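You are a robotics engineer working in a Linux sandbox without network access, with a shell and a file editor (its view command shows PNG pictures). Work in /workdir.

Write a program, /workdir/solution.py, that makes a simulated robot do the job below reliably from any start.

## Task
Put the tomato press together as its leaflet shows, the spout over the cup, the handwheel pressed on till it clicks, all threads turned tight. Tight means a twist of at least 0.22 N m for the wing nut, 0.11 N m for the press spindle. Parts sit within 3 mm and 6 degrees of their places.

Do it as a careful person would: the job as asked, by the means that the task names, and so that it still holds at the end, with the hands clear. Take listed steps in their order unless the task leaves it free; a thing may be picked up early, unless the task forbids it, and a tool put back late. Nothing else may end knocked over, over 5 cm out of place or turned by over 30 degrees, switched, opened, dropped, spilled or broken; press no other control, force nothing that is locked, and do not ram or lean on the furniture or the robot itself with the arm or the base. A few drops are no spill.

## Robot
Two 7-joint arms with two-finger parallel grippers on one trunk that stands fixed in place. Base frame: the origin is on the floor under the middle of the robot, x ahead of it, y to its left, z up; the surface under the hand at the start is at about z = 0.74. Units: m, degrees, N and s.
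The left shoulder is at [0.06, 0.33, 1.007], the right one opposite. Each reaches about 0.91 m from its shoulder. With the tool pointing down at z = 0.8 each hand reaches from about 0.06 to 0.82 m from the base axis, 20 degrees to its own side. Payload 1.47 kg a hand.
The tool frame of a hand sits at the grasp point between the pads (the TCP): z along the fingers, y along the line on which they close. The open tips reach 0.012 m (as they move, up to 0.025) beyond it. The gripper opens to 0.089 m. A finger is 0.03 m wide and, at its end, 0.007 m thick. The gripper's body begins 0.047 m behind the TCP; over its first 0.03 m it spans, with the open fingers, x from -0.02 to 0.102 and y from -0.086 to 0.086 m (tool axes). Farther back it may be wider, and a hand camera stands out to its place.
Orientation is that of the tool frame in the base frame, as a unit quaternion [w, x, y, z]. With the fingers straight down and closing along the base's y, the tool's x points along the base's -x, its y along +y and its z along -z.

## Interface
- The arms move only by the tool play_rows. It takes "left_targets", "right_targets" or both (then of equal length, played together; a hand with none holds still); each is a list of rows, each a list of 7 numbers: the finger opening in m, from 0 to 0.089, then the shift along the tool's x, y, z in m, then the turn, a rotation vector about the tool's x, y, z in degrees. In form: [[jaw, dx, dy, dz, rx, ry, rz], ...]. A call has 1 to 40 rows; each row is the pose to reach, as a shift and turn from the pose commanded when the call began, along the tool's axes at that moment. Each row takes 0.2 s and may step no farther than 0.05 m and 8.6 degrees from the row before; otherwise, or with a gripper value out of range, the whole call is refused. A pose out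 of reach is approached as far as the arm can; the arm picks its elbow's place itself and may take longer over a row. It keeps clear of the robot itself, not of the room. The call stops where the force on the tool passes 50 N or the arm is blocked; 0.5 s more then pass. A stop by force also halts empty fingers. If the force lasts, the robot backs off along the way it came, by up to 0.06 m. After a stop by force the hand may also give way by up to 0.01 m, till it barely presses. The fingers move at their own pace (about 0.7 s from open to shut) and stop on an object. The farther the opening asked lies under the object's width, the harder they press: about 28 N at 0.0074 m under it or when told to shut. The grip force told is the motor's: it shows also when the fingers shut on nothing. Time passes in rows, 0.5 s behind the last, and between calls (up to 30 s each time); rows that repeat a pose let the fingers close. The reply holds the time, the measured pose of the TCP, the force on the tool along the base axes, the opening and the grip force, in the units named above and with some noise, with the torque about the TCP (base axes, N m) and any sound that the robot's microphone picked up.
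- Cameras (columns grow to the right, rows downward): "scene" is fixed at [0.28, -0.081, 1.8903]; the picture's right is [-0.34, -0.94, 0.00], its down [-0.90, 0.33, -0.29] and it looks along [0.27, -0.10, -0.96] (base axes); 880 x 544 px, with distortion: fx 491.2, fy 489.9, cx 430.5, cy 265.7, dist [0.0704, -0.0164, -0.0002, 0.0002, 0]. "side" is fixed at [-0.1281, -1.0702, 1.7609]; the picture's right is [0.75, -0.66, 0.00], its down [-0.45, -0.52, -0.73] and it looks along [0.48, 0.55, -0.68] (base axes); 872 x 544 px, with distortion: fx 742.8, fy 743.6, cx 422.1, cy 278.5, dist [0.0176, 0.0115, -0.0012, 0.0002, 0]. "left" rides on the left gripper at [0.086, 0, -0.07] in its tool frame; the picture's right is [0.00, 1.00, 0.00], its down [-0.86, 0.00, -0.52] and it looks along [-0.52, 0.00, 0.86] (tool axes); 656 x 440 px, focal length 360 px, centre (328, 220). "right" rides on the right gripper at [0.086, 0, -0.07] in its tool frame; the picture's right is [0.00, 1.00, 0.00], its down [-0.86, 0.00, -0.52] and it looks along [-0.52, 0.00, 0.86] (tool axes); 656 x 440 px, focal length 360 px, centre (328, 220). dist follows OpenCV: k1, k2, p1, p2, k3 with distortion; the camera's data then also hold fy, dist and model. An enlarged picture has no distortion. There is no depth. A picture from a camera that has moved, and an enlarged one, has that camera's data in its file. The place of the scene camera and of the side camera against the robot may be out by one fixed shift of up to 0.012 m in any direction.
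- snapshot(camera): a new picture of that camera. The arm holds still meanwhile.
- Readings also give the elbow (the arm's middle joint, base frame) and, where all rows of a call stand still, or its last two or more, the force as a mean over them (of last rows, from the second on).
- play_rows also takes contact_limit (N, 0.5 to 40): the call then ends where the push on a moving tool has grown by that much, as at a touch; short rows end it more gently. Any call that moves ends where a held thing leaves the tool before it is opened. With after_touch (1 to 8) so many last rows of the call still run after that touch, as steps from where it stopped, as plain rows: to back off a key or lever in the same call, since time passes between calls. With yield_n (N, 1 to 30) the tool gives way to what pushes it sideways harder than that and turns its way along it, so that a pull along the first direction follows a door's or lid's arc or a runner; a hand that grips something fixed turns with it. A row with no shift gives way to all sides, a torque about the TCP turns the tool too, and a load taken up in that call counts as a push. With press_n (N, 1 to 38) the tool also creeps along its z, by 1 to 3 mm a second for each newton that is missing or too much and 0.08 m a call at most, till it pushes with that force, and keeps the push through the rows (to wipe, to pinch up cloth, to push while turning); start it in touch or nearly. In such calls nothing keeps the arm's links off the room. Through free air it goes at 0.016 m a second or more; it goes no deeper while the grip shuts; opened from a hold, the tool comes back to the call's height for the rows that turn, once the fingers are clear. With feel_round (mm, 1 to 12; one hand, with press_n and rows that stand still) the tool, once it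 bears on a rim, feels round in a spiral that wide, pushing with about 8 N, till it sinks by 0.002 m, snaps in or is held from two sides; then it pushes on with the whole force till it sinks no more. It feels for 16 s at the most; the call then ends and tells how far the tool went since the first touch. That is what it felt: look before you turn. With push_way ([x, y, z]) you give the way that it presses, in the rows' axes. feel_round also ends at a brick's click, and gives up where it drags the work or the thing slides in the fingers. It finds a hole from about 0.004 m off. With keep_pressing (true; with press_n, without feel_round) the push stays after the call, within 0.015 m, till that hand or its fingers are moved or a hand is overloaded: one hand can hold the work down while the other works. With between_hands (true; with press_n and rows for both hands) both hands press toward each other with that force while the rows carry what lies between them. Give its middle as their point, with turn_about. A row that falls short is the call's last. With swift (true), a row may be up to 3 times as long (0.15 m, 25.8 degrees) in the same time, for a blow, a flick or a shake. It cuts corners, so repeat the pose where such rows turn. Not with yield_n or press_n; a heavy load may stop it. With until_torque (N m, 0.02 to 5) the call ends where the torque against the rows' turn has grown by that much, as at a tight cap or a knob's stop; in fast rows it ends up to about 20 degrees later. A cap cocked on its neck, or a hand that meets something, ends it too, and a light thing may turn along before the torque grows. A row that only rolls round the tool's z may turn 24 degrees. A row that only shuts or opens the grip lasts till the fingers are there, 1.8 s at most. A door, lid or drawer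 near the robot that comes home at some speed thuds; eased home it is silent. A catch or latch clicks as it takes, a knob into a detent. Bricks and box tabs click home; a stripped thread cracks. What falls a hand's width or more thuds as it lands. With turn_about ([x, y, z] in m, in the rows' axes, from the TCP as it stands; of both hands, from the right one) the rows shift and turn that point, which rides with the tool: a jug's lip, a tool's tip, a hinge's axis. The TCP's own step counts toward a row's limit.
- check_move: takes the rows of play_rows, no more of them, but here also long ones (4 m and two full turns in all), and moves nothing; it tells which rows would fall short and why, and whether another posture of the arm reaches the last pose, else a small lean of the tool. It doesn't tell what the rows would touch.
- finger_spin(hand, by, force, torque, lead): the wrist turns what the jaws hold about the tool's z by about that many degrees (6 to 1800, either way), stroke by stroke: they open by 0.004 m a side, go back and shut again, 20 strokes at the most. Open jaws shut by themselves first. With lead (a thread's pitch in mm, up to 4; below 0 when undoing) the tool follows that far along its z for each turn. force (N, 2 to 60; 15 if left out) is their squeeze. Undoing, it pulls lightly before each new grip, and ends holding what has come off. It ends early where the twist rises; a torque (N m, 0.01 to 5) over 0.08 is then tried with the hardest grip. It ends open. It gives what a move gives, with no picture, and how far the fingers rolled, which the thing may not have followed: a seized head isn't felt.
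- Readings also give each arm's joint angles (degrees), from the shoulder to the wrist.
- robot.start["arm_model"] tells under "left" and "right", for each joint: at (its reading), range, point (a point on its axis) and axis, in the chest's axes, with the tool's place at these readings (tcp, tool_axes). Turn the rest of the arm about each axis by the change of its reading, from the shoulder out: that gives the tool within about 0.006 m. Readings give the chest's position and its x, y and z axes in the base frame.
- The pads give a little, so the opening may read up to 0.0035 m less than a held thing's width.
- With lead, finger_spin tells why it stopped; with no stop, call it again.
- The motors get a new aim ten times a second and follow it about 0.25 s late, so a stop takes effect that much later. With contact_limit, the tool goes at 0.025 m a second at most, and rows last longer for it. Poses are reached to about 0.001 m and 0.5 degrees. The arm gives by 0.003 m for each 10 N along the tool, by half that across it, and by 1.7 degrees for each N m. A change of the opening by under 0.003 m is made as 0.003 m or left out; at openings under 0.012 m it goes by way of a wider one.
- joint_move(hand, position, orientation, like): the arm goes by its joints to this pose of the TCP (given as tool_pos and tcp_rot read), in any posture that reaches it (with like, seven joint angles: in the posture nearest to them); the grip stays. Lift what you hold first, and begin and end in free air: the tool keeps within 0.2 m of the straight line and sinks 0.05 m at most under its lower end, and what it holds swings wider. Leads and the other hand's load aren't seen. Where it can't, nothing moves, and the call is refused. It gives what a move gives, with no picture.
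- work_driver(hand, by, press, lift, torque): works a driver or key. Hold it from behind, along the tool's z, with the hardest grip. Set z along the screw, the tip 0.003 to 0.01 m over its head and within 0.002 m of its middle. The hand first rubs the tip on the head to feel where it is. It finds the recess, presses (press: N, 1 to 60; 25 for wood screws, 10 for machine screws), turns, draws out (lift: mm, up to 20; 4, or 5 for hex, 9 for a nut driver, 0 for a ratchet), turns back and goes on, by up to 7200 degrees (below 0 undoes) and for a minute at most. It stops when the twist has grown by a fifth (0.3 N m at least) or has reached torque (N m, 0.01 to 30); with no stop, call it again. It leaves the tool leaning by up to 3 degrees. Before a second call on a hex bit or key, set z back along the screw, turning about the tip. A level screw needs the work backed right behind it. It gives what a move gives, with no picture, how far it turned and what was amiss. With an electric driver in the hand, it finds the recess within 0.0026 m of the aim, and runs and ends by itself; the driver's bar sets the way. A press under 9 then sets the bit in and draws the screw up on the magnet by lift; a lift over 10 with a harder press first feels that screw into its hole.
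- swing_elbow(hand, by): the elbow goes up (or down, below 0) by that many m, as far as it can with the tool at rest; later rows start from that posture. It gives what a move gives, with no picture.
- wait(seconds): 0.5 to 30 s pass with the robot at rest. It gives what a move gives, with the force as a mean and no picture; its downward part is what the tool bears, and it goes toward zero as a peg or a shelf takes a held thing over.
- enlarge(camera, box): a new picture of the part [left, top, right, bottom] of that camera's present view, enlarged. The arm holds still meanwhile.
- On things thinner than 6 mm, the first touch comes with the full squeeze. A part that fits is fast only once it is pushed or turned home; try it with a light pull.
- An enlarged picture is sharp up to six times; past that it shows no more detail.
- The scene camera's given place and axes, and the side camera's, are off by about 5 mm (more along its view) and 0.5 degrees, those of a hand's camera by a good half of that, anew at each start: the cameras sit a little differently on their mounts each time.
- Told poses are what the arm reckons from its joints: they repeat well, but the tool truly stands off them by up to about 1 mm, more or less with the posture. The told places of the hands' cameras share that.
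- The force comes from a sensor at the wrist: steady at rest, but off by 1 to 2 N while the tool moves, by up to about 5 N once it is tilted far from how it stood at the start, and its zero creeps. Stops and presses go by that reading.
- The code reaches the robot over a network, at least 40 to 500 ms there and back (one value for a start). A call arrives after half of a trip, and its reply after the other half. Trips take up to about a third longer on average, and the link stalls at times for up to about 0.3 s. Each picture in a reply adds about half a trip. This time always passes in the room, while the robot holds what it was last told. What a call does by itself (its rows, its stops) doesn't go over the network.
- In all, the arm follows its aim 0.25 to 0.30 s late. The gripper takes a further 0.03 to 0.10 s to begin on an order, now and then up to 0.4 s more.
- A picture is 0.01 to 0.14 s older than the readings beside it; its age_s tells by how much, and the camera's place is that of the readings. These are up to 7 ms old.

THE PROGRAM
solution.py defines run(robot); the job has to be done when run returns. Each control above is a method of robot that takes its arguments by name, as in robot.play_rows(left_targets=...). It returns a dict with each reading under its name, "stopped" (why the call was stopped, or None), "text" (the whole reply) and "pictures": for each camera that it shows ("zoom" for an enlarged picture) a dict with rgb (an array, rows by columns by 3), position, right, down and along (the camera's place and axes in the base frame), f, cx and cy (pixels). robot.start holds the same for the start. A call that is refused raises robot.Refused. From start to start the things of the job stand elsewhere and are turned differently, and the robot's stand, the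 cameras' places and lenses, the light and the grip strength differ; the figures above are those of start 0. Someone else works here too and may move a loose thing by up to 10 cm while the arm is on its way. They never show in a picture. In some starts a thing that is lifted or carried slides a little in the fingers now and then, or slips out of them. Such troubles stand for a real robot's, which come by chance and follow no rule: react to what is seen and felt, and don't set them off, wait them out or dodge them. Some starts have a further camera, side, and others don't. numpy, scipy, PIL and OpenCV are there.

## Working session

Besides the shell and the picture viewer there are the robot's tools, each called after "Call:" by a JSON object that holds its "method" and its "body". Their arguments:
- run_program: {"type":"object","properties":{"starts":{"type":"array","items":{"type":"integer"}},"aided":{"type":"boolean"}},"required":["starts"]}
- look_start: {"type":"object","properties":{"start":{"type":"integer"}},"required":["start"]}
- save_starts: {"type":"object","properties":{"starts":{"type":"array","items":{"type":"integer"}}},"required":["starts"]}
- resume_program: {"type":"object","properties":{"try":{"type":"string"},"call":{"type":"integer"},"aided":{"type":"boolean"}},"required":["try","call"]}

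Start 0 reads:
t: 0.0
left_tool_pos: [0.4611, -0.0403, 0.9799]
left_tcp_rot: [0.0, 0.0, 1.0, 0.0]
left_ft_force: [0.0, 0.0, 0.0]
left_ft_torque: [0.0, 0.0, 0.0]
left_width: 0.0889
left_gripper_force: 0.2
left_joint angles: [32.3, 14.5, 11.8, 97.0, -3.1, 68.9, -135.1]
left_elbow: [0.1579, 0.2551, 1.2779]
right_tool_pos: [0.3471, -0.4138, 1.1058]
right_tcp_rot: [0.0, 0.0, 1.0, 0.0]
right_ft_force: [0.0, 0.0, 0.0]
right_ft_torque: [0.0, 0.0, 0.0]
right_width: 0.0889
right_gripper_force: 0.1
right_joint angles: [-62.8, -41.7, 29.2, 123.7, 19.0, 93.9, 141.3]
right_elbow: [0.0089, -0.1749, 1.256]
chest position: [0.0001, 0.0, 1.0069]
chest axes: [[1.0, 0.0004, 0.0], [-0.0004, 1.0, 0.0], [0.0, 0.0, 1.0]]
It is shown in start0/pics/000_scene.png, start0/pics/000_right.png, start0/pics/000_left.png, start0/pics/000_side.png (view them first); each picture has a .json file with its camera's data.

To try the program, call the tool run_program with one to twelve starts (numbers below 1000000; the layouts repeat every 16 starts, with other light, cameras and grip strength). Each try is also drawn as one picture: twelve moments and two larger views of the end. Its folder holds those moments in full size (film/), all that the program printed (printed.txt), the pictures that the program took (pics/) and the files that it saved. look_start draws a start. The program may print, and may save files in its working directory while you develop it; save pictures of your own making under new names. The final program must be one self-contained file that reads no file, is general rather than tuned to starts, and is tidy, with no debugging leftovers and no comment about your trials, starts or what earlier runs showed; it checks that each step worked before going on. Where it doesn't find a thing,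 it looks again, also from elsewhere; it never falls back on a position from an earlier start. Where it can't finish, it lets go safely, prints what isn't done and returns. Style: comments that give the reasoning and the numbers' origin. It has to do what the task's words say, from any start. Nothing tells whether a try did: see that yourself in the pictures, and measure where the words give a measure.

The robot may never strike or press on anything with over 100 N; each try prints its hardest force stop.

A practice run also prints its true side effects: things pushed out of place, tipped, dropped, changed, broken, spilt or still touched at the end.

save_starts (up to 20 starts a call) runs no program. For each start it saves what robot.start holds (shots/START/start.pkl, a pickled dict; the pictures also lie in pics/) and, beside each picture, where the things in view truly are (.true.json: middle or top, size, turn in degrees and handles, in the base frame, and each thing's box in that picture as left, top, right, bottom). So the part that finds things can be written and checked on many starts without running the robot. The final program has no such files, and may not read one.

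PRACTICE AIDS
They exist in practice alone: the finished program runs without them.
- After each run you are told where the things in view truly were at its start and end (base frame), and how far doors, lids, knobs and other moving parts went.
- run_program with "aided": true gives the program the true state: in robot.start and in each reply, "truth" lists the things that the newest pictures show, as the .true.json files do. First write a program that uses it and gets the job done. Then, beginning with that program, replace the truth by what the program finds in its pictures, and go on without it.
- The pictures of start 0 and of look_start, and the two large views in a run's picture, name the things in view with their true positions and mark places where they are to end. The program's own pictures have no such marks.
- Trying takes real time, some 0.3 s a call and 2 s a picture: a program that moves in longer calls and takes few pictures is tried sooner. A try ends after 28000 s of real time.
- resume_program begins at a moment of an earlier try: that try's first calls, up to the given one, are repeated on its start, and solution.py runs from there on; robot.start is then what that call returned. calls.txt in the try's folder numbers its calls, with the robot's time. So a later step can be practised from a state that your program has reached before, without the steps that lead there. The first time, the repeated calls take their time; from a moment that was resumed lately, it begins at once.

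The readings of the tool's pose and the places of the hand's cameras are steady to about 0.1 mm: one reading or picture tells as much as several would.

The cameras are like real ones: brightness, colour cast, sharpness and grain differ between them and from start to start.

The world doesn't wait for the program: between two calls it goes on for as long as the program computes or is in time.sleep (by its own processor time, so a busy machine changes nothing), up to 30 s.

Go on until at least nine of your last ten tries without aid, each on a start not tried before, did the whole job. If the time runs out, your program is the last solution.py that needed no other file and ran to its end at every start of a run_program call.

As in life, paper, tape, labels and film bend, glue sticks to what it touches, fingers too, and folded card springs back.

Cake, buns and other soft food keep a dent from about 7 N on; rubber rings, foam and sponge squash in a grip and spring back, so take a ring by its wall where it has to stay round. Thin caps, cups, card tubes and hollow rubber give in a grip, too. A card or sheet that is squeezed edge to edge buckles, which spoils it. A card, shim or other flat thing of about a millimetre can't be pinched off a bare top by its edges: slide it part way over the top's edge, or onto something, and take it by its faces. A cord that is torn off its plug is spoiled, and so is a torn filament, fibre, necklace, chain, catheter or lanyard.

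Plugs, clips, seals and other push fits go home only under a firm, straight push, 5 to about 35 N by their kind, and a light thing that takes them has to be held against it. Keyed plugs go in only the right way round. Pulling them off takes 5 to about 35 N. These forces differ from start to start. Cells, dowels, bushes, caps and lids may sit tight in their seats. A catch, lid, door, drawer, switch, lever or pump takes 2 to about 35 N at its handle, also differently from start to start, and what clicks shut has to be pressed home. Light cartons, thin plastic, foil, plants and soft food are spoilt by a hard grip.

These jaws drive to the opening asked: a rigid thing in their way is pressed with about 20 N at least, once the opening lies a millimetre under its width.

```bash
cd /workdir; ls -laR . | head -50; cat start0/pics/*.json; nproc; free -g; python3 --version
```

```text
.:
total 16
drwxr-xr-x  4 agent agent 4096 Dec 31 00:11 .
drwxr-xr-x 22 root  root  4096 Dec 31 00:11 ..
drwxr-xr-x  2 agent agent 4096 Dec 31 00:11 pics
drwxr-xr-x  3 agent agent 4096 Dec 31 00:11 start0

./pics:
total 8
drwxr-xr-x 2 agent agent 4096 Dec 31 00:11 .
drwxr-xr-x 4 agent agent 4096 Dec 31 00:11 ..

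./start0:
total 12
drwxr-xr-x 3 agent agent 4096 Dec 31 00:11 .
drwxr-xr-x 4 agent agent 4096 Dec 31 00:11 ..
drwxr-xr-x 2 agent agent 4096 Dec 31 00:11 pics

./start0/pics:
total 2036
drwxr-xr-x 2 agent agent   4096 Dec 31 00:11 .
drwxr-xr-x 3 agent agent   4096 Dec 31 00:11 ..
-rw-r--r-- 1 agent agent    195 Jan  1  1970 000_left.json
-rw-r--r-- 1 agent agent 392362 Jan  1  1970 000_left.png
-rw-r--r-- 1 agent agent    192 Jan  1  1970 000_right.json
-rw-r--r-- 1 agent agent 343360 Jan  1  1970 000_right.png
-rw-r--r-- 1 agent agent    275 Jan  1  1970 000_scene.json
-rw-r--r-- 1 agent agent 710388 Jan  1  1970 000_scene.png
-rw-r--r-- 1 agent agent    277 Jan  1  1970 000_side.json
-rw-r--r-- 1 agent agent 606982 Jan  1  1970 000_side.png
{"position": [0.3748, -0.0392, 1.0497], "right": [-0.0012, 1.0, 0.001], "down": [0.8566, 0.0005, 0.5161], "along": [0.5161, 0.0015, -0.8566], "f": 360.1, "cx": 328.0, "cy": 220.0, "age_s": 0.038}{"position": [0.2603, -0.414, 1.1754], "right": [-0.0006, 1.0, 0.001], "down": [0.8561, -0.0, 0.5168], "along": [0.5168, 0.0011, -0.8561], "f": 360.1, "cx": 328.0, "cy": 220.0, "age_s": 0.023}{"position": [0.28, -0.081, 1.8903], "right": [-0.3441, -0.9389, 0.0], "down": [-0.8997, 0.3297, -0.286], "along": [0.2685, -0.0984, -0.9582], "f": 491.2, "cx": 430.5, "cy": 265.7, "fy": 489.9, "dist": [0.0704, -0.0164, -0.0002, 0.0002, 0], "model": "radial", "age_s": 0.047}{"position": [-0.1281, -1.0702, 1.7609], "right": [0.7533, -0.6576, 0.0], "down": [-0.4504, -0.516, -0.7287], "along": [0.4792, 0.5489, -0.6849], "f": 742.8, "cx": 422.1, "cy": 278.5, "fy": 743.6, "dist": [0.0176, 0.0115, -0.0012, 0.0002, 0], "model": "radial", "age_s": 0.085}2
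               total        used        free      shared  buff/cache   available
Mem:               3           0           3           0           0           3
Swap:              0           0           0
Python 3.13.15
```

View /workdir/start0/pics/000_scene.png

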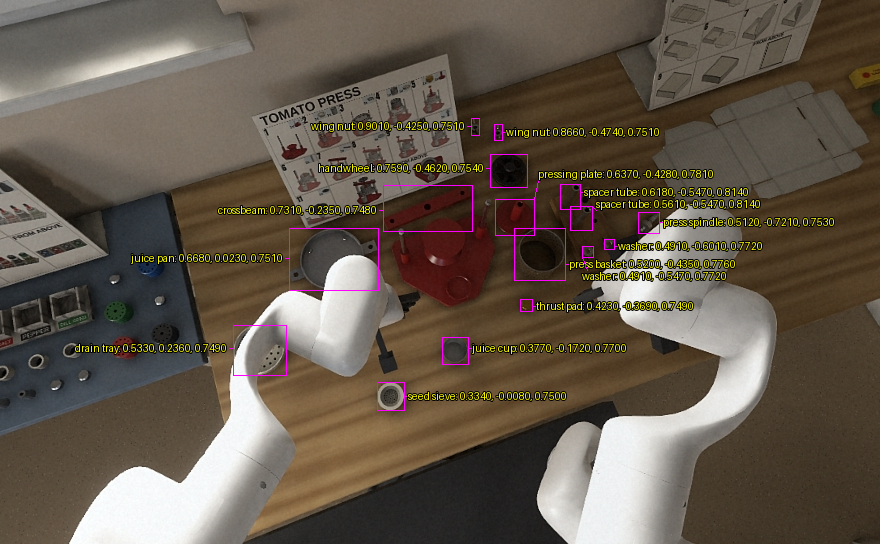

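View /workdir/start0/pics/000_side.png

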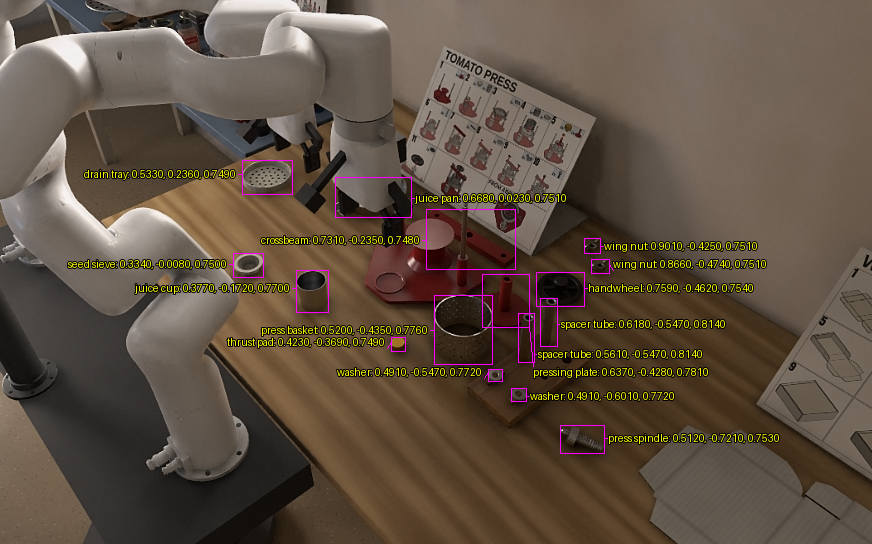

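View /workdir/start0/pics/000_left.png

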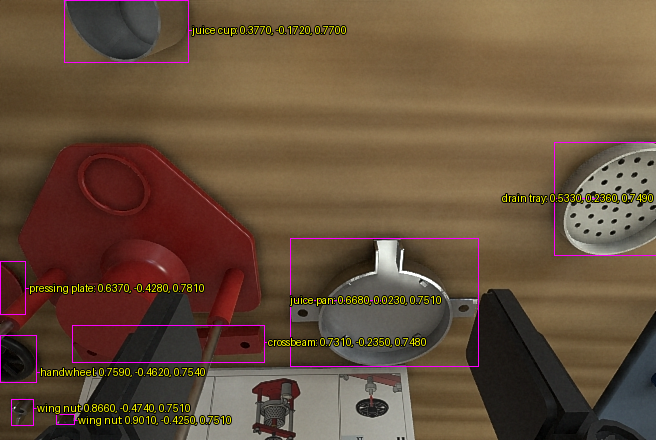

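View /workdir/start0/pics/000_right.png

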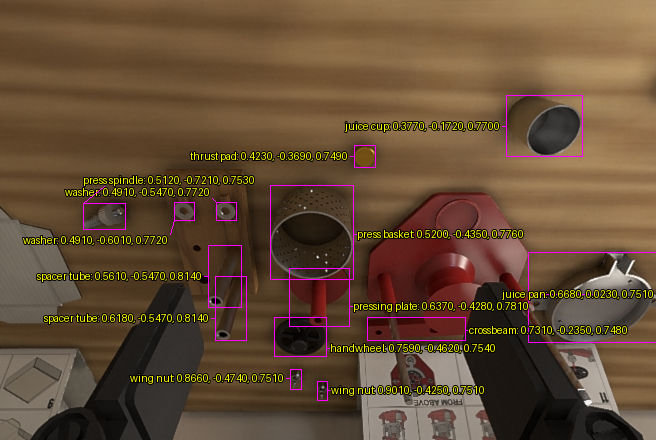

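```bash
cd /workdir; cat > solution.py <<'EOF'
import numpy as np
from PIL import Image
def run(robot):
    s = robot.start
    print({k:v for k,v in s.items() if k not in('pictures',)})
    def z(cam, box, name):
        r = robot.enlarge(camera=cam, box=box)
        p = r['pictures']['zoom']
        print(name, p['rgb'].shape, {k:v for k,v in p.items() if k!='rgb'})
        Image.fromarray(p['rgb']).save(name+'.png')
    z('scene',[245,50,475,235],'leaf_all')
    z('side',[395,40,605,260],'leaf_side')
    z('scene',[250,95,370,175],'leaf_a')
    z('scene',[345,65,465,145],'leaf_b')
    z('scene',[275,150,395,230],'leaf_c')
    z('scene',[355,125,475,205],'leaf_d')
    z('side',[405,60,515,150],'leaf_s1')
    z('side',[485,80,595,170],'leaf_s2')
    z('side',[395,130,505,220],'leaf_s3')
    z('side',[465,160,575,250],'leaf_s4')
    z('side',[350,190,620,460],'parts')
EOF
```

```text
(no output)
```

Call:
{"method": "run_program", "body": {"starts": [0], "aided": true}}

```text
start 0: the program ran to its end; ended at 4 s after 11 calls; force stops 0; side effects: none; picture: runs/001_start0/film.png
truly, at the start (base frame, m): juice cup middle [0.377, -0.172, 0.77], turned -100.0 degrees; seed sieve middle [0.334, -0.008, 0.75], turned 148.0 degrees; juice pan middle [0.668, 0.023, 0.751], turned -88.0 degrees; drain tray middle [0.533, 0.236, 0.749], turned 77.0 degrees; press basket middle [0.52, -0.435, 0.776], turned -90.0 degrees; pressing plate middle [0.637, -0.428, 0.781], turned -88.0 degrees; thrust pad middle [0.423, -0.369, 0.749], turned -40.0 degrees; spacer tube middle [0.561, -0.547, 0.814], turned -90.0 degrees; washer middle [0.491, -0.547, 0.772], turned -90.0 degrees; spacer tube middle [0.618, -0.547, 0.814], turned -90.0 degrees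; washer middle [0.491, -0.601, 0.772], turned -90.0 degrees; crossbeam middle [0.731, -0.235, 0.748], turned -86.0 degrees; wing nut middle [0.901, -0.425, 0.751], turned 175.0 degrees; wing nut middle [0.866, -0.474, 0.751], turned 166.0 degrees; press spindle middle [0.512, -0.721, 0.753], turned -140.0 degrees; handwheel middle [0.759, -0.462, 0.754], turned -101.0 degrees
truly, at the end (base frame, m): juice cup middle [0.377, -0.172, 0.77], turned -100.0 degrees; seed sieve middle [0.334, -0.008, 0.75], turned 148.0 degrees; juice pan middle [0.668, 0.023, 0.751], turned -88.0 degrees; drain tray middle [0.533, 0.236, 0.749], turned 77.0 degrees; press basket middle [0.52, -0.435, 0.776], turned -90.0 degrees; pressing plate middle [0.637, -0.428, 0.781], turned -88.0 degrees; thrust pad middle [0.423, -0.369, 0.749], turned -40.0 degrees; spacer tube middle [0.561, -0.547, 0.814], turned -90.0 degrees; washer middle [0.491, -0.547, 0.772], turned -90.0 degrees; spacer tube middle [0.618, -0.547, 0.814], turned -90.0 degrees; washer middle [0.491, -0.601, 0.772], turned -90.0 degrees; crossbeam middle [0.731, -0.235, 0.748], turned -86.0 degrees; wing nut middle [0.901, -0.425, 0.751], turned 175.0 degrees; wing nut middle [0.866, -0.474, 0.751], turned 166.0 degrees; press spindle middle [0.512, -0.721, 0.753], turned -140.0 degrees; handwheel middle [0.759, -0.462, 0.754], turned -101.0 degrees
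6,  0.    ]), 'down': array([-0.4504, -0.516 , -0.7287]), 'along': array([ 0.4792,  0.5489, -0.6849]), 'f': 1848.0, 'cx': 242.4, 'cy': 590.7, 'age_s': 0.079}
leaf_a (542, 880, 3) {'position': array([ 0.28  , -0.081 ,  1.8903]), 'right': array([-0.3441, -0.9389,  0.    ]), 'down': array([-0.8997,  0.3297, -0.286 ]), 'along': array([ 0.2685, -0.0984, -0.9582]), 'f': 3341.9, 'cx': 1251.3, 'cy': 1153.6, 'age_s': 0.059}
leaf_b (542, 880, 3) {'position': array([ 0.28  , -0.081 ,  1.8903]), 'right': array([-0.3441, -0.9389,  0.    ]), 'down': array([-0.8997,  0.3297, -0.286 ]), 'along': array([ 0.2685, -0.0984, -0.9582]), 'f': 3386.5, 'cx': 614.5, 'cy': 1371.4, 'age_s': 0.067}
leaf_c (542, 880, 3) {'position': array([ 0.28  , -0.081 ,  1.8903]), 'right': array([-0.3441, -0.9389,  0.    ]), 'down': array([-0.8997,  0.3297, -0.286 ]), 'along': array([ 0.2685, -0.0984, -0.9582]), 'f': 3328.5, 'cx': 1082.8, 'cy': 782.9, 'age_s': 0.095}
leaf_d (542, 880, 3) {'position': array([ 0.28  , -0.081 ,  1.8903]), 'right': array([-0.3441, -0.9389,  0.    ]), 'down': array([-0.8997,  0.3297, -0.286 ]), 'along': array([ 0.2685, -0.0984, -0.9582]), 'f': 3348.7, 'cx': 545.2, 'cy': 955.9, 'age_s': 0.066}
leaf_s1 (545, 872, 3) {'position': array([-0.1281, -1.0702,  1.7609]), 'right': array([ 0.7533, -0.6576,  0.    ]), 'down': array([-0.4504, -0.516 , -0.7287]), 'along': array([ 0.4792,  0.5489, -0.6849]), 'f': 4524.3, 'cx': 205.5, 'cy': 1325.6, 'age_s': 0.095}
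leaf_s2 (545, 872, 3) {'position': array([-0.1281, -1.0702,  1.7609]), 'right': array([ 0.7533, -0.6576,  0.    ]), 'down': array([-0.4504, -0.516 , -0.7287]), 'along': array([ 0.4792,  0.5489, -0.6849]), 'f': 4511.8, 'cx': -278.9, 'cy': 1201.4, 'age_s': 0.046}
leaf_s3 (545, 872, 3) {'position': array([-0.1281, -1.0702,  1.7609]), 'right': array([ 0.7533, -0.6576,  0.    ]), 'down': array([-0.4504, -0.516 , -0.7287]), 'along': array([ 0.4792,  0.5489, -0.6849]), 'f': 4511.8, 'cx': 266.6, 'cy': 899.6, 'age_s': 0.074}
leaf_s4 (545, 872, 3) {'position': array([-0.1281, -1.0702,  1.7609]), 'right': array([ 0.7533, -0.6576,  0.    ]), 'down': array([-0.4504, -0.516 , -0.7287]), 'along': array([ 0.4792,  0.5489, -0.6849]), 'f': 4503.5, 'cx': -156.9, 'cy': 716.9, 'age_s': 0.071}
parts (545, 872, 3) {'position': array([-0.1281, -1.0702,  1.7609]), 'right': array([ 0.7533, -0.6576,  0.    ]), 'down': array([-0.4504, -0.516 , -0.7287]), 'along': array([ 0.4792,  0.5489, -0.6849]), 'f': 1501.6, 'cx': 309.0, 'cy': 178.5, 'age_s': 0.079}
```

Call:
{"method": "save_starts", "body": {"starts": [0,1,2,3,4,5,6,7,8,9,10,11,12,13,14,15]}}

```text
shots/0: start.pkl, pics/000_scene.true.json, pics/000_right.true.json, pics/000_left.true.json, pics/000_side.true.json
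shots/1: start.pkl, pics/000_scene.true.json, pics/000_right.true.json, pics/000_left.true.json, pics/000_side.true.json
shots/2: start.pkl, pics/000_scene.true.json, pics/000_right.true.json, pics/000_left.true.json, pics/000_side.true.json
shots/3: start.pkl, pics/000_scene.true.json, pics/000_right.true.json, pics/000_left.true.json, pics/000_side.true.json
shots/4: start.pkl, pics/000_scene.true.json, pics/000_right.true.json, pics/000_left.true.json, pics/000_side.true.json
shots/5: start.pkl, pics/000_scene.true.json, pics/000_right.true.json, pics/000_left.true.json, pics/000_side.true.json
shots/6: start.pkl, pics/000_scene.true.json, pics/000_right.true.json, pics/000_left.true.json, pics/000_side.true.json
shots/7: start.pkl, pics/000_scene.true.json, pics/000_right.true.json, pics/000_left.true.json, pics/000_side.true.json
shots/8: start.pkl, pics/000_scene.true.json, pics/000_right.true.json, pics/000_left.true.json, pics/000_side.true.json
shots/9: start.pkl, pics/000_scene.true.json, pics/000_right.true.json, pics/000_left.true.json, pics/000_side.true.json
shots/10: start.pkl, pics/000_scene.true.json, pics/000_right.true.json, pics/000_left.true.json, pics/000_side.true.json
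shots/11: start.pkl, pics/000_scene.true.json, pics/000_right.true.json, pics/000_left.true.json, pics/000_side.true.json
shots/12: start.pkl, pics/000_scene.true.json, pics/000_right.true.json, pics/000_left.true.json, pics/000_side.true.json
shots/13: start.pkl, pics/000_scene.true.json, pics/000_right.true.json, pics/000_left.true.json, pics/000_side.true.json
shots/14: start.pkl, pics/000_scene.true.json, pics/000_right.true.json, pics/000_left.true.json, pics/000_side.true.json
shots/15: start.pkl, pics/000_scene.true.json, pics/000_right.true.json, pics/000_left.true.json, pics/000_side.true.json
```

```bash
cd /workdir; ls -R runs | head -60; head -c 9000 runs/001_start0/printed.txt; cat shots/0/pics/000_scene.true.json
```

```text
runs:
001_start0

runs/001_start0:
calls.txt
film
film.png
leaf_a.png
leaf_all.png
leaf_b.png
leaf_c.png
leaf_d.png
leaf_s1.png
leaf_s2.png
leaf_s3.png
leaf_s4.png
leaf_side.png
parts.png
pics
printed.txt
solution.py

runs/001_start0/film:
00_0s.png
01_0s.png
02_0s.png
03_0s.png
04_0s.png
05_0s.png
06_4s.png
07_4s.png
08_4s.png
09_4s.png
10_4s.png
11_4s.png

runs/001_start0/pics:
000_left.json
000_left.png
000_right.json
000_right.png
000_scene.json
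000_scene.png
000_side.json
000_side.png
001_zoom.json
001_zoom.png
002_zoom.json
002_zoom.png
003_zoom.json
003_zoom.png
004_zoom.json
004_zoom.png
005_zoom.json
005_zoom.png
006_zoom.json
006_zoom.png
007_zoom.json
007_zoom.png
008_zoom.json
{'stopped': None, 'text': 't: 0.0\nleft_tool_pos: [0.4611, -0.0403, 0.9799]\nleft_tcp_rot: [0.0, 0.0, 1.0, 0.0]\nleft_ft_force: [0.0, 0.0, 0.0]\nleft_ft_torque: [0.0, 0.0, 0.0]\nleft_width: 0.0889\nleft_gripper_force: 0.2\nleft_joint angles: [32.3, 14.5, 11.8, 97.0, -3.1, 68.9, -135.1]\nleft_elbow: [0.1579, 0.2551, 1.2779]\nright_tool_pos: [0.3471, -0.4138, 1.1058]\nright_tcp_rot: [0.0, 0.0, 1.0, 0.0]\nright_ft_force: [0.0, 0.0, 0.0]\nright_ft_torque: [0.0, 0.0, 0.0]\nright_width: 0.0889\nright_gripper_force: 0.1\nright_joint angles: [-62.8, -41.7, 29.2, 123.7, 19.0, 93.9, 141.3]\nright_elbow: [0.0089, -0.1749, 1.256]\nchest position: [0.0001, 0.0, 1.0069]\nchest axes: [[1.0, 0.0004, 0.0], [-0.0004, 1.0, 0.0], [0.0, 0.0, 1.0]]', 't': 0.0, 'left_tool_pos': [0.4611, -0.0403, 0.9799], 'left_tcp_rot': [0.0, 0.0, 1.0, 0.0], 'left_ft_force': [0.0, 0.0, 0.0], 'left_ft_torque': [0.0, 0.0, 0.0], 'left_width': 0.0889, 'left_gripper_force': 0.2, 'left_joint angles': [32.3, 14.5, 11.8, 97.0, -3.1, 68.9, -135.1], 'left_elbow': [0.1579, 0.2551, 1.2779], 'right_tool_pos': [0.3471, -0.4138, 1.1058], 'right_tcp_rot': [0.0, 0.0, 1.0, 0.0], 'right_ft_force': [0.0, 0.0, 0.0], 'right_ft_torque': [0.0, 0.0, 0.0], 'right_width': 0.0889, 'right_gripper_force': 0.1, 'right_joint angles': [-62.8, -41.7, 29.2, 123.7, 19.0, 93.9, 141.3], 'right_elbow': [0.0089, -0.1749, 1.256], 'chest position': [0.0001, 0.0, 1.0069], 'chest axes': [[1.0, 0.0004, 0.0], [-0.0004, 1.0, 0.0], [0.0, 0.0, 1.0]], 'truth': [{'name': 'juice cup', 'centre': [0.377, -0.172, 0.77], 'size':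 [0.056, 0.055, 0.06], 'yaw': -100.0, 'tilt': 0, 'foot_top_z': [0.74, 0.8]}, {'name': 'seed sieve', 'centre': [0.334, -0.008, 0.75], 'size': [0.058, 0.057, 0.021], 'yaw': 148.0, 'tilt': 0, 'foot_top_z': [0.74, 0.761]}, {'name': 'juice pan', 'centre': [0.668, 0.023, 0.751], 'size': [0.216, 0.175, 0.022], 'yaw': -88.0, 'tilt': 0, 'foot_top_z': [0.74, 0.762]}, {'name': 'drain tray', 'centre': [0.533, 0.236, 0.749], 'size': [0.112, 0.112, 0.018], 'yaw': 77.0, 'tilt': 0, 'foot_top_z': [0.74, 0.758]}, {'name': 'press basket', 'centre': [0.52, -0.435, 0.776], 'size': [0.103, 0.103, 0.072], 'yaw': -90.0, 'tilt': 0, 'foot_top_z': [0.74, 0.812]}, {'name': 'pressing plate', 'centre': [0.637, -0.428, 0.781], 'size': [0.094, 0.094, 0.083], 'yaw': -88.0, 'tilt': 0, 'foot_top_z': [0.74, 0.823]}, {'name': 'thrust pad', 'centre': [0.423, -0.369, 0.749], 'size': [0.026, 0.026, 0.018], 'yaw': -40.0, 'tilt': 0, 'foot_top_z': [0.74, 0.758]}, {'name': 'spacer tube', 'centre': [0.561, -0.547, 0.814], 'size': [0.018, 0.017, 0.104], 'yaw': -90.0, 'tilt': 0, 'foot_top_z': [0.762, 0.866]}, {'name': 'washer', 'centre': [0.491, -0.547, 0.772], 'size': [0.025, 0.024, 0.002], 'yaw': -90.0, 'tilt': 0, 'foot_top_z': [0.771, 0.773]}, {'name': 'spacer tube', 'centre': [0.618, -0.547, 0.814], 'size': [0.018, 0.017, 0.104], 'yaw': -90.0, 'tilt': 0, 'foot_top_z': [0.762, 0.866]}, {'name': 'washer', 'centre': [0.491, -0.601, 0.772], 'size': [0.025, 0.024, 0.002], 'yaw': -90.0, 'tilt': 0, 'foot_top_z': [0.771, 0.773]}, {'name': 'crossbeam', 'centre': [0.731, -0.235, 0.748], 'size': [0.224, 0.032, 0.016], 'yaw': -86.0, 'tilt': 0, 'foot_top_z': [0.74, 0.756]}, {'name': 'wing nut', 'centre': [0.901, -0.425, 0.751], 'size': [0.042, 0.019, 0.022], 'yaw': 175.0, 'tilt': 0, 'foot_top_z': [0.74, 0.762]}, {'name': 'wing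 nut', 'centre': [0.866, -0.474, 0.751], 'size': [0.042, 0.019, 0.022], 'yaw': 166.0, 'tilt': 0, 'foot_top_z': [0.74, 0.762]}, {'name': 'press spindle', 'centre': [0.512, -0.721, 0.753], 'size': [0.03, 0.03, 0.069], 'yaw': -140.0, 'tilt': 80, 'foot_top_z': [0.727, 0.779]}, {'name': 'handwheel', 'centre': [0.759, -0.462, 0.754], 'size': [0.09, 0.09, 0.028], 'yaw': -101.0, 'tilt': 0, 'foot_top_z': [0.74, 0.768]}], 'arm_model': {'left': {'at': [32.33, 14.46, 11.81, 96.97, -3.14, 68.91, -135.08], 'range': [[-175.0, 175.0], [-116.0, 118.0], [-175.0, 175.0], [-3.0, 181.0], [-175.0, 175.0], [-95.0, 178.0], [-175.0, 175.0]], 'point': [[0.06, 0.33, 0.0], [0.06, 0.33, 0.0], [0.1218, 0.2909, 0.2837], [0.1581, 0.2552, 0.2709], [0.4072, 0.013, 0.2197], [0.4072, 0.013, 0.2197], [0.461, -0.0407, 0.1227]], 'axis': [[0.0, 0.0, -1.0], [0.5348, 0.845, 0.0], [-0.211, 0.1336, -0.9683], [0.6909, 0.7212, -0.0511], [-0.6608, 0.6585, 0.3602], [0.7059, 0.7083, 0.0], [0.0003, -0.0002, 1.0]], 'slides': [False, False, False, False, False, False, False], 'tcp': [0.461, -0.0406, -0.0271], 'tool_axes': [[-1.0, -0.0004, 0.0003], [-0.0004, 1.0, 0.0002], [-0.0003, 0.0002, -1.0]]}, 'right': {'at': [-62.75, -41.67, 29.22, 123.7, 19.02, 93.9, 141.28], 'range': [[-175.0, 175.0], [-116.0, 118.0], [-175.0, 175.0], [-3.0, 181.0], [-175.0, 175.0], [-95.0, 178.0], [-175.0, 175.0]], 'point': [[0.06, -0.33, 0.0], [0.06, -0.33, 0.0], [-0.0292, -0.1568, 0.2189], [0.0093, -0.1755, 0.2493], [0.2877, -0.3665, 0.3458], [0.2877, -0.3665, 0.3458], [0.347, -0.414, 0.2488]], 'axis': [[0.0, 0.0, 1.0], [0.889, 0.4578, 0.0], [-0.3044, 0.5911, 0.7469], [0.6089, 0.7238, -0.3246], [0.7783, -0.6242, 0.0683], [0.6256, 0.7801, 0.0006], [0.0005, 0.0003, -1.0]], 'slides': [False, False, False, False, False, False, False], 'tcp': [0.3471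, -0.4139, 0.099], 'tool_axes': [[-1.0, 0.0001, -0.0005], [0.0001, 1.0, 0.0003], [0.0005, 0.0003, -1.0]]}}}
leaf_all (542, 880, 3) {'position': array([ 0.28  , -0.081 ,  1.8903]), 'right': array([-0.3441, -0.9389,  0.    ]), 'down': array([-0.8997,  0.3297, -0.286 ]), 'along': array([ 0.2685, -0.0984, -0.9582]), 'f': 1455.2, 'cx': 646.3, 'cy': 632.2, 'age_s': 0.07}
leaf_side (545, 872, 3) {'position': array([-0.1281, -1.0702,  1.7609]), 'right': array([ 0.7533, -0.6576,  0.    ]), 'down': array([-0.4504, -0.516 , -0.7287]), 'along': array([ 0.4792,  0.5489, -0.6849]), 'f': 1848.0, 'cx': 242.4, 'cy': 590.7, 'age_s': 0.079}
leaf_a (542, 880, 3) {'position': array([ 0.28  , -0.081 ,  1.8903]), 'right': array([-0.3441, -0.9389,  0.    ]), 'down': array([-0.8997,  0.3297, -0.286 ]), 'along': array([ 0.2685, -0.0984, -0.9582]), 'f': 3341.9, 'cx': 1251.3, 'cy': 1153.6, 'age_s': 0.059}
leaf_b (542, 880, 3) {'position': array([ 0.28  , -0.081 ,  1.8903]), 'right': array([-0.3441, -0.9389,  0.    ]), 'down': array([-0.8997,  0.3297, -0.286 ]), 'along': array([ 0.2685, -0.0984, -0.9582]), 'f': 3386.5, 'cx': 614.5, 'cy': 1371.4, 'age_s': 0.067}
leaf_c (542, 880, 3) {'position': array([ 0.28  , -0.081 ,  1.8903]), 'right': array([-0.3441, -0.9389,  0.    ]), 'down': array([-0.8997,  0.3297, -0.286 ]), 'along': array([ 0.2685, -0.0984, -0.9582]), 'f': 3328.5, 'cx': 1082.8, 'cy': 782.9, 'age_s': 0.095}
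leaf_d (542, 880, 3) {'position': array([ 0.28  , -0.081 ,  1.8903]), 'right': array([-0.3441, -0.9389,  0.    ]), 'down': array([-0.8997,  0.3297, -0.286 ]), 'along': array([ 0.2685, -0.0984, -0.9582]), 'f': 3348.7, 'cx': 545.2, 'cy': 955.9, 'age_s': 0.066}
leaf_s1 (545, 872, 3) {'position': array([-0.1281, -1.0702,  1.7609]), 'right': array([ 0.7533, -0.6576,  0.    ]), 'down': array([-0.4504, -0.516 , -0.7287]), 'along': array([ 0.4792,  0.5489, -0.6849]), 'f': 4524.3, 'cx': 205.5, 'cy': 1325.6, 'age_s': 0.095}
leaf_s2 (545, 872, 3) {'position': array([-0.1281, -1.0702,  1.7609]), 'right': array([ 0.7533, -0.6576,  0.    ]), 'down': array([-0.4504, -0.516 , -0.7287]), 'along': array([ 0.4792,  0.5489, -0.6849]), 'f': 4511.8, 'cx': -278.9, 'cy': 1201.4, 'age_s': 0.046}
leaf_s3 (545, 872, 3) {'position': array([-0.1281, -1.0702,  1.7609]), 'right': array([ 0.7533, -0.6576,  0.    ]), 'down': array([-0.4504, -0.516 , -0.7287]), 'along': array([ 0.4792,  0.5489, -0.6849]), 'f': 4511.8, 'cx': 266.6, 'cy': 899.6, 'age_s': 0.074}
leaf_s4 (545, 872, 3) {'position': array([-0.1281, -1.0702,  1.7609]), 'right': array([ 0.7533, -0.6576,  0.    ]), 'down': array([-0.4504, -0.516 , -0.7287]), 'along': array([ 0.4792,  0.5489, -0.6849]), 'f': 4503.5, 'cx': -156.9, 'cy': 716.9, 'age_s': 0.071}
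parts (545, 872, 3) {'position': array([-0.1281, -1.0702,  1.7609]), 'right': array([ 0.7533, -0.6576,  0.    ]), 'down': array([-0.4504, -0.516 , -0.7287]), 'along': array([ 0.4792,  0.5489, -0.6849]), 'f': 1501.6, 'cx': 309.0, 'cy': 178.5, 'age_s': 0.079}
{"time_s": 0.0, "things": [{"name": "juice cup", "centre": [0.377, -0.172, 0.77], "size": [0.056, 0.055, 0.06], "yaw": -100.0, "tilt": 0, "foot_top_z": [0.74, 0.8], "box": [442, 337, 468, 364]}, {"name": "seed sieve", "centre": [0.334, -0.008, 0.75], "size": [0.058, 0.057, 0.021], "yaw": 148.0, "tilt": 0, "foot_top_z": [0.74, 0.761], "box": [377, 382, 404, 410]}, {"name": "juice pan", "centre": [0.668, 0.023, 0.751], "size": [0.216, 0.175, 0.022], "yaw": -88.0, "tilt": 0, "foot_top_z": [0.74, 0.762], "box": [289, 228, 378, 290]}, {"name": "drain tray", "centre": [0.533, 0.236, 0.749], "size": [0.112, 0.112, 0.018], "yaw": 77.0, "tilt": 0, "foot_top_z": [0.74, 0.758], "box": [233, 325, 286, 375]}, {"name": "press basket", "centre": [0.52, -0.435, 0.776], "size": [0.103, 0.103, 0.072], "yaw": -90.0, "tilt": 0, "foot_top_z": [0.74, 0.812], "box": [514, 228, 565, 280]}, {"name": "pressing plate", "centre": [0.637, -0.428, 0.781], "size": [0.094, 0.094, 0.083], "yaw": -88.0, "tilt": 0, "foot_top_z": [0.74, 0.823], "box": [495, 199, 534, 235]}, {"name": "thrust pad", "centre": [0.423, -0.369, 0.749], "size": [0.026, 0.026, 0.018], "yaw": -40.0, "tilt": 0, "foot_top_z": [0.74, 0.758], "box": [520, 299, 532, 311]}, {"name": "spacer tube", "centre": [0.561, -0.547, 0.814], "size": [0.018, 0.017, 0.104], "yaw": -90.0, "tilt": 0, "foot_top_z": [0.762, 0.866], "box": [570, 206, 592, 230]}, {"name": "washer", "centre": [0.491, -0.547, 0.772], "size": [0.025, 0.024, 0.002], "yaw": -90.0, "tilt": 0, "foot_top_z": [0.771, 0.773], "box":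 [582, 246, 593, 257]}, {"name": "spacer tube", "centre": [0.618, -0.547, 0.814], "size": [0.018, 0.017, 0.104], "yaw": -90.0, "tilt": 0, "foot_top_z": [0.762, 0.866], "box": [560, 184, 580, 209]}, {"name": "washer", "centre": [0.491, -0.601, 0.772], "size": [0.025, 0.024, 0.002], "yaw": -90.0, "tilt": 0, "foot_top_z": [0.771, 0.773], "box": [604, 239, 614, 249]}, {"name": "crossbeam", "centre": [0.731, -0.235, 0.748], "size": [0.224, 0.032, 0.016], "yaw": -86.0, "tilt": 0, "foot_top_z": [0.74, 0.756], "box": [383, 185, 472, 231]}, {"name": "wing nut", "centre": [0.901, -0.425, 0.751], "size": [0.042, 0.019, 0.022], "yaw": 175.0, "tilt": 0, "foot_top_z": [0.74, 0.762], "box": [471, 118, 479, 135]}, {"name": "wing nut", "centre": [0.866, -0.474, 0.751], "size": [0.042, 0.019, 0.022], "yaw": 166.0, "tilt": 0, "foot_top_z": [0.74, 0.762], "box": [494, 124, 502, 140]}, {"name": "press spindle", "centre": [0.512, -0.721, 0.753], "size": [0.03, 0.03, 0.069], "yaw": -140.0, "tilt": 80, "foot_top_z": [0.727, 0.779], "box": [638, 212, 659, 233]}, {"name": "handwheel", "centre": [0.759, -0.462, 0.754], "size": [0.09, 0.09, 0.028], "yaw": -101.0, "tilt": 0, "foot_top_z": [0.74, 0.768], "box": [490, 154, 527, 187]}]}
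```

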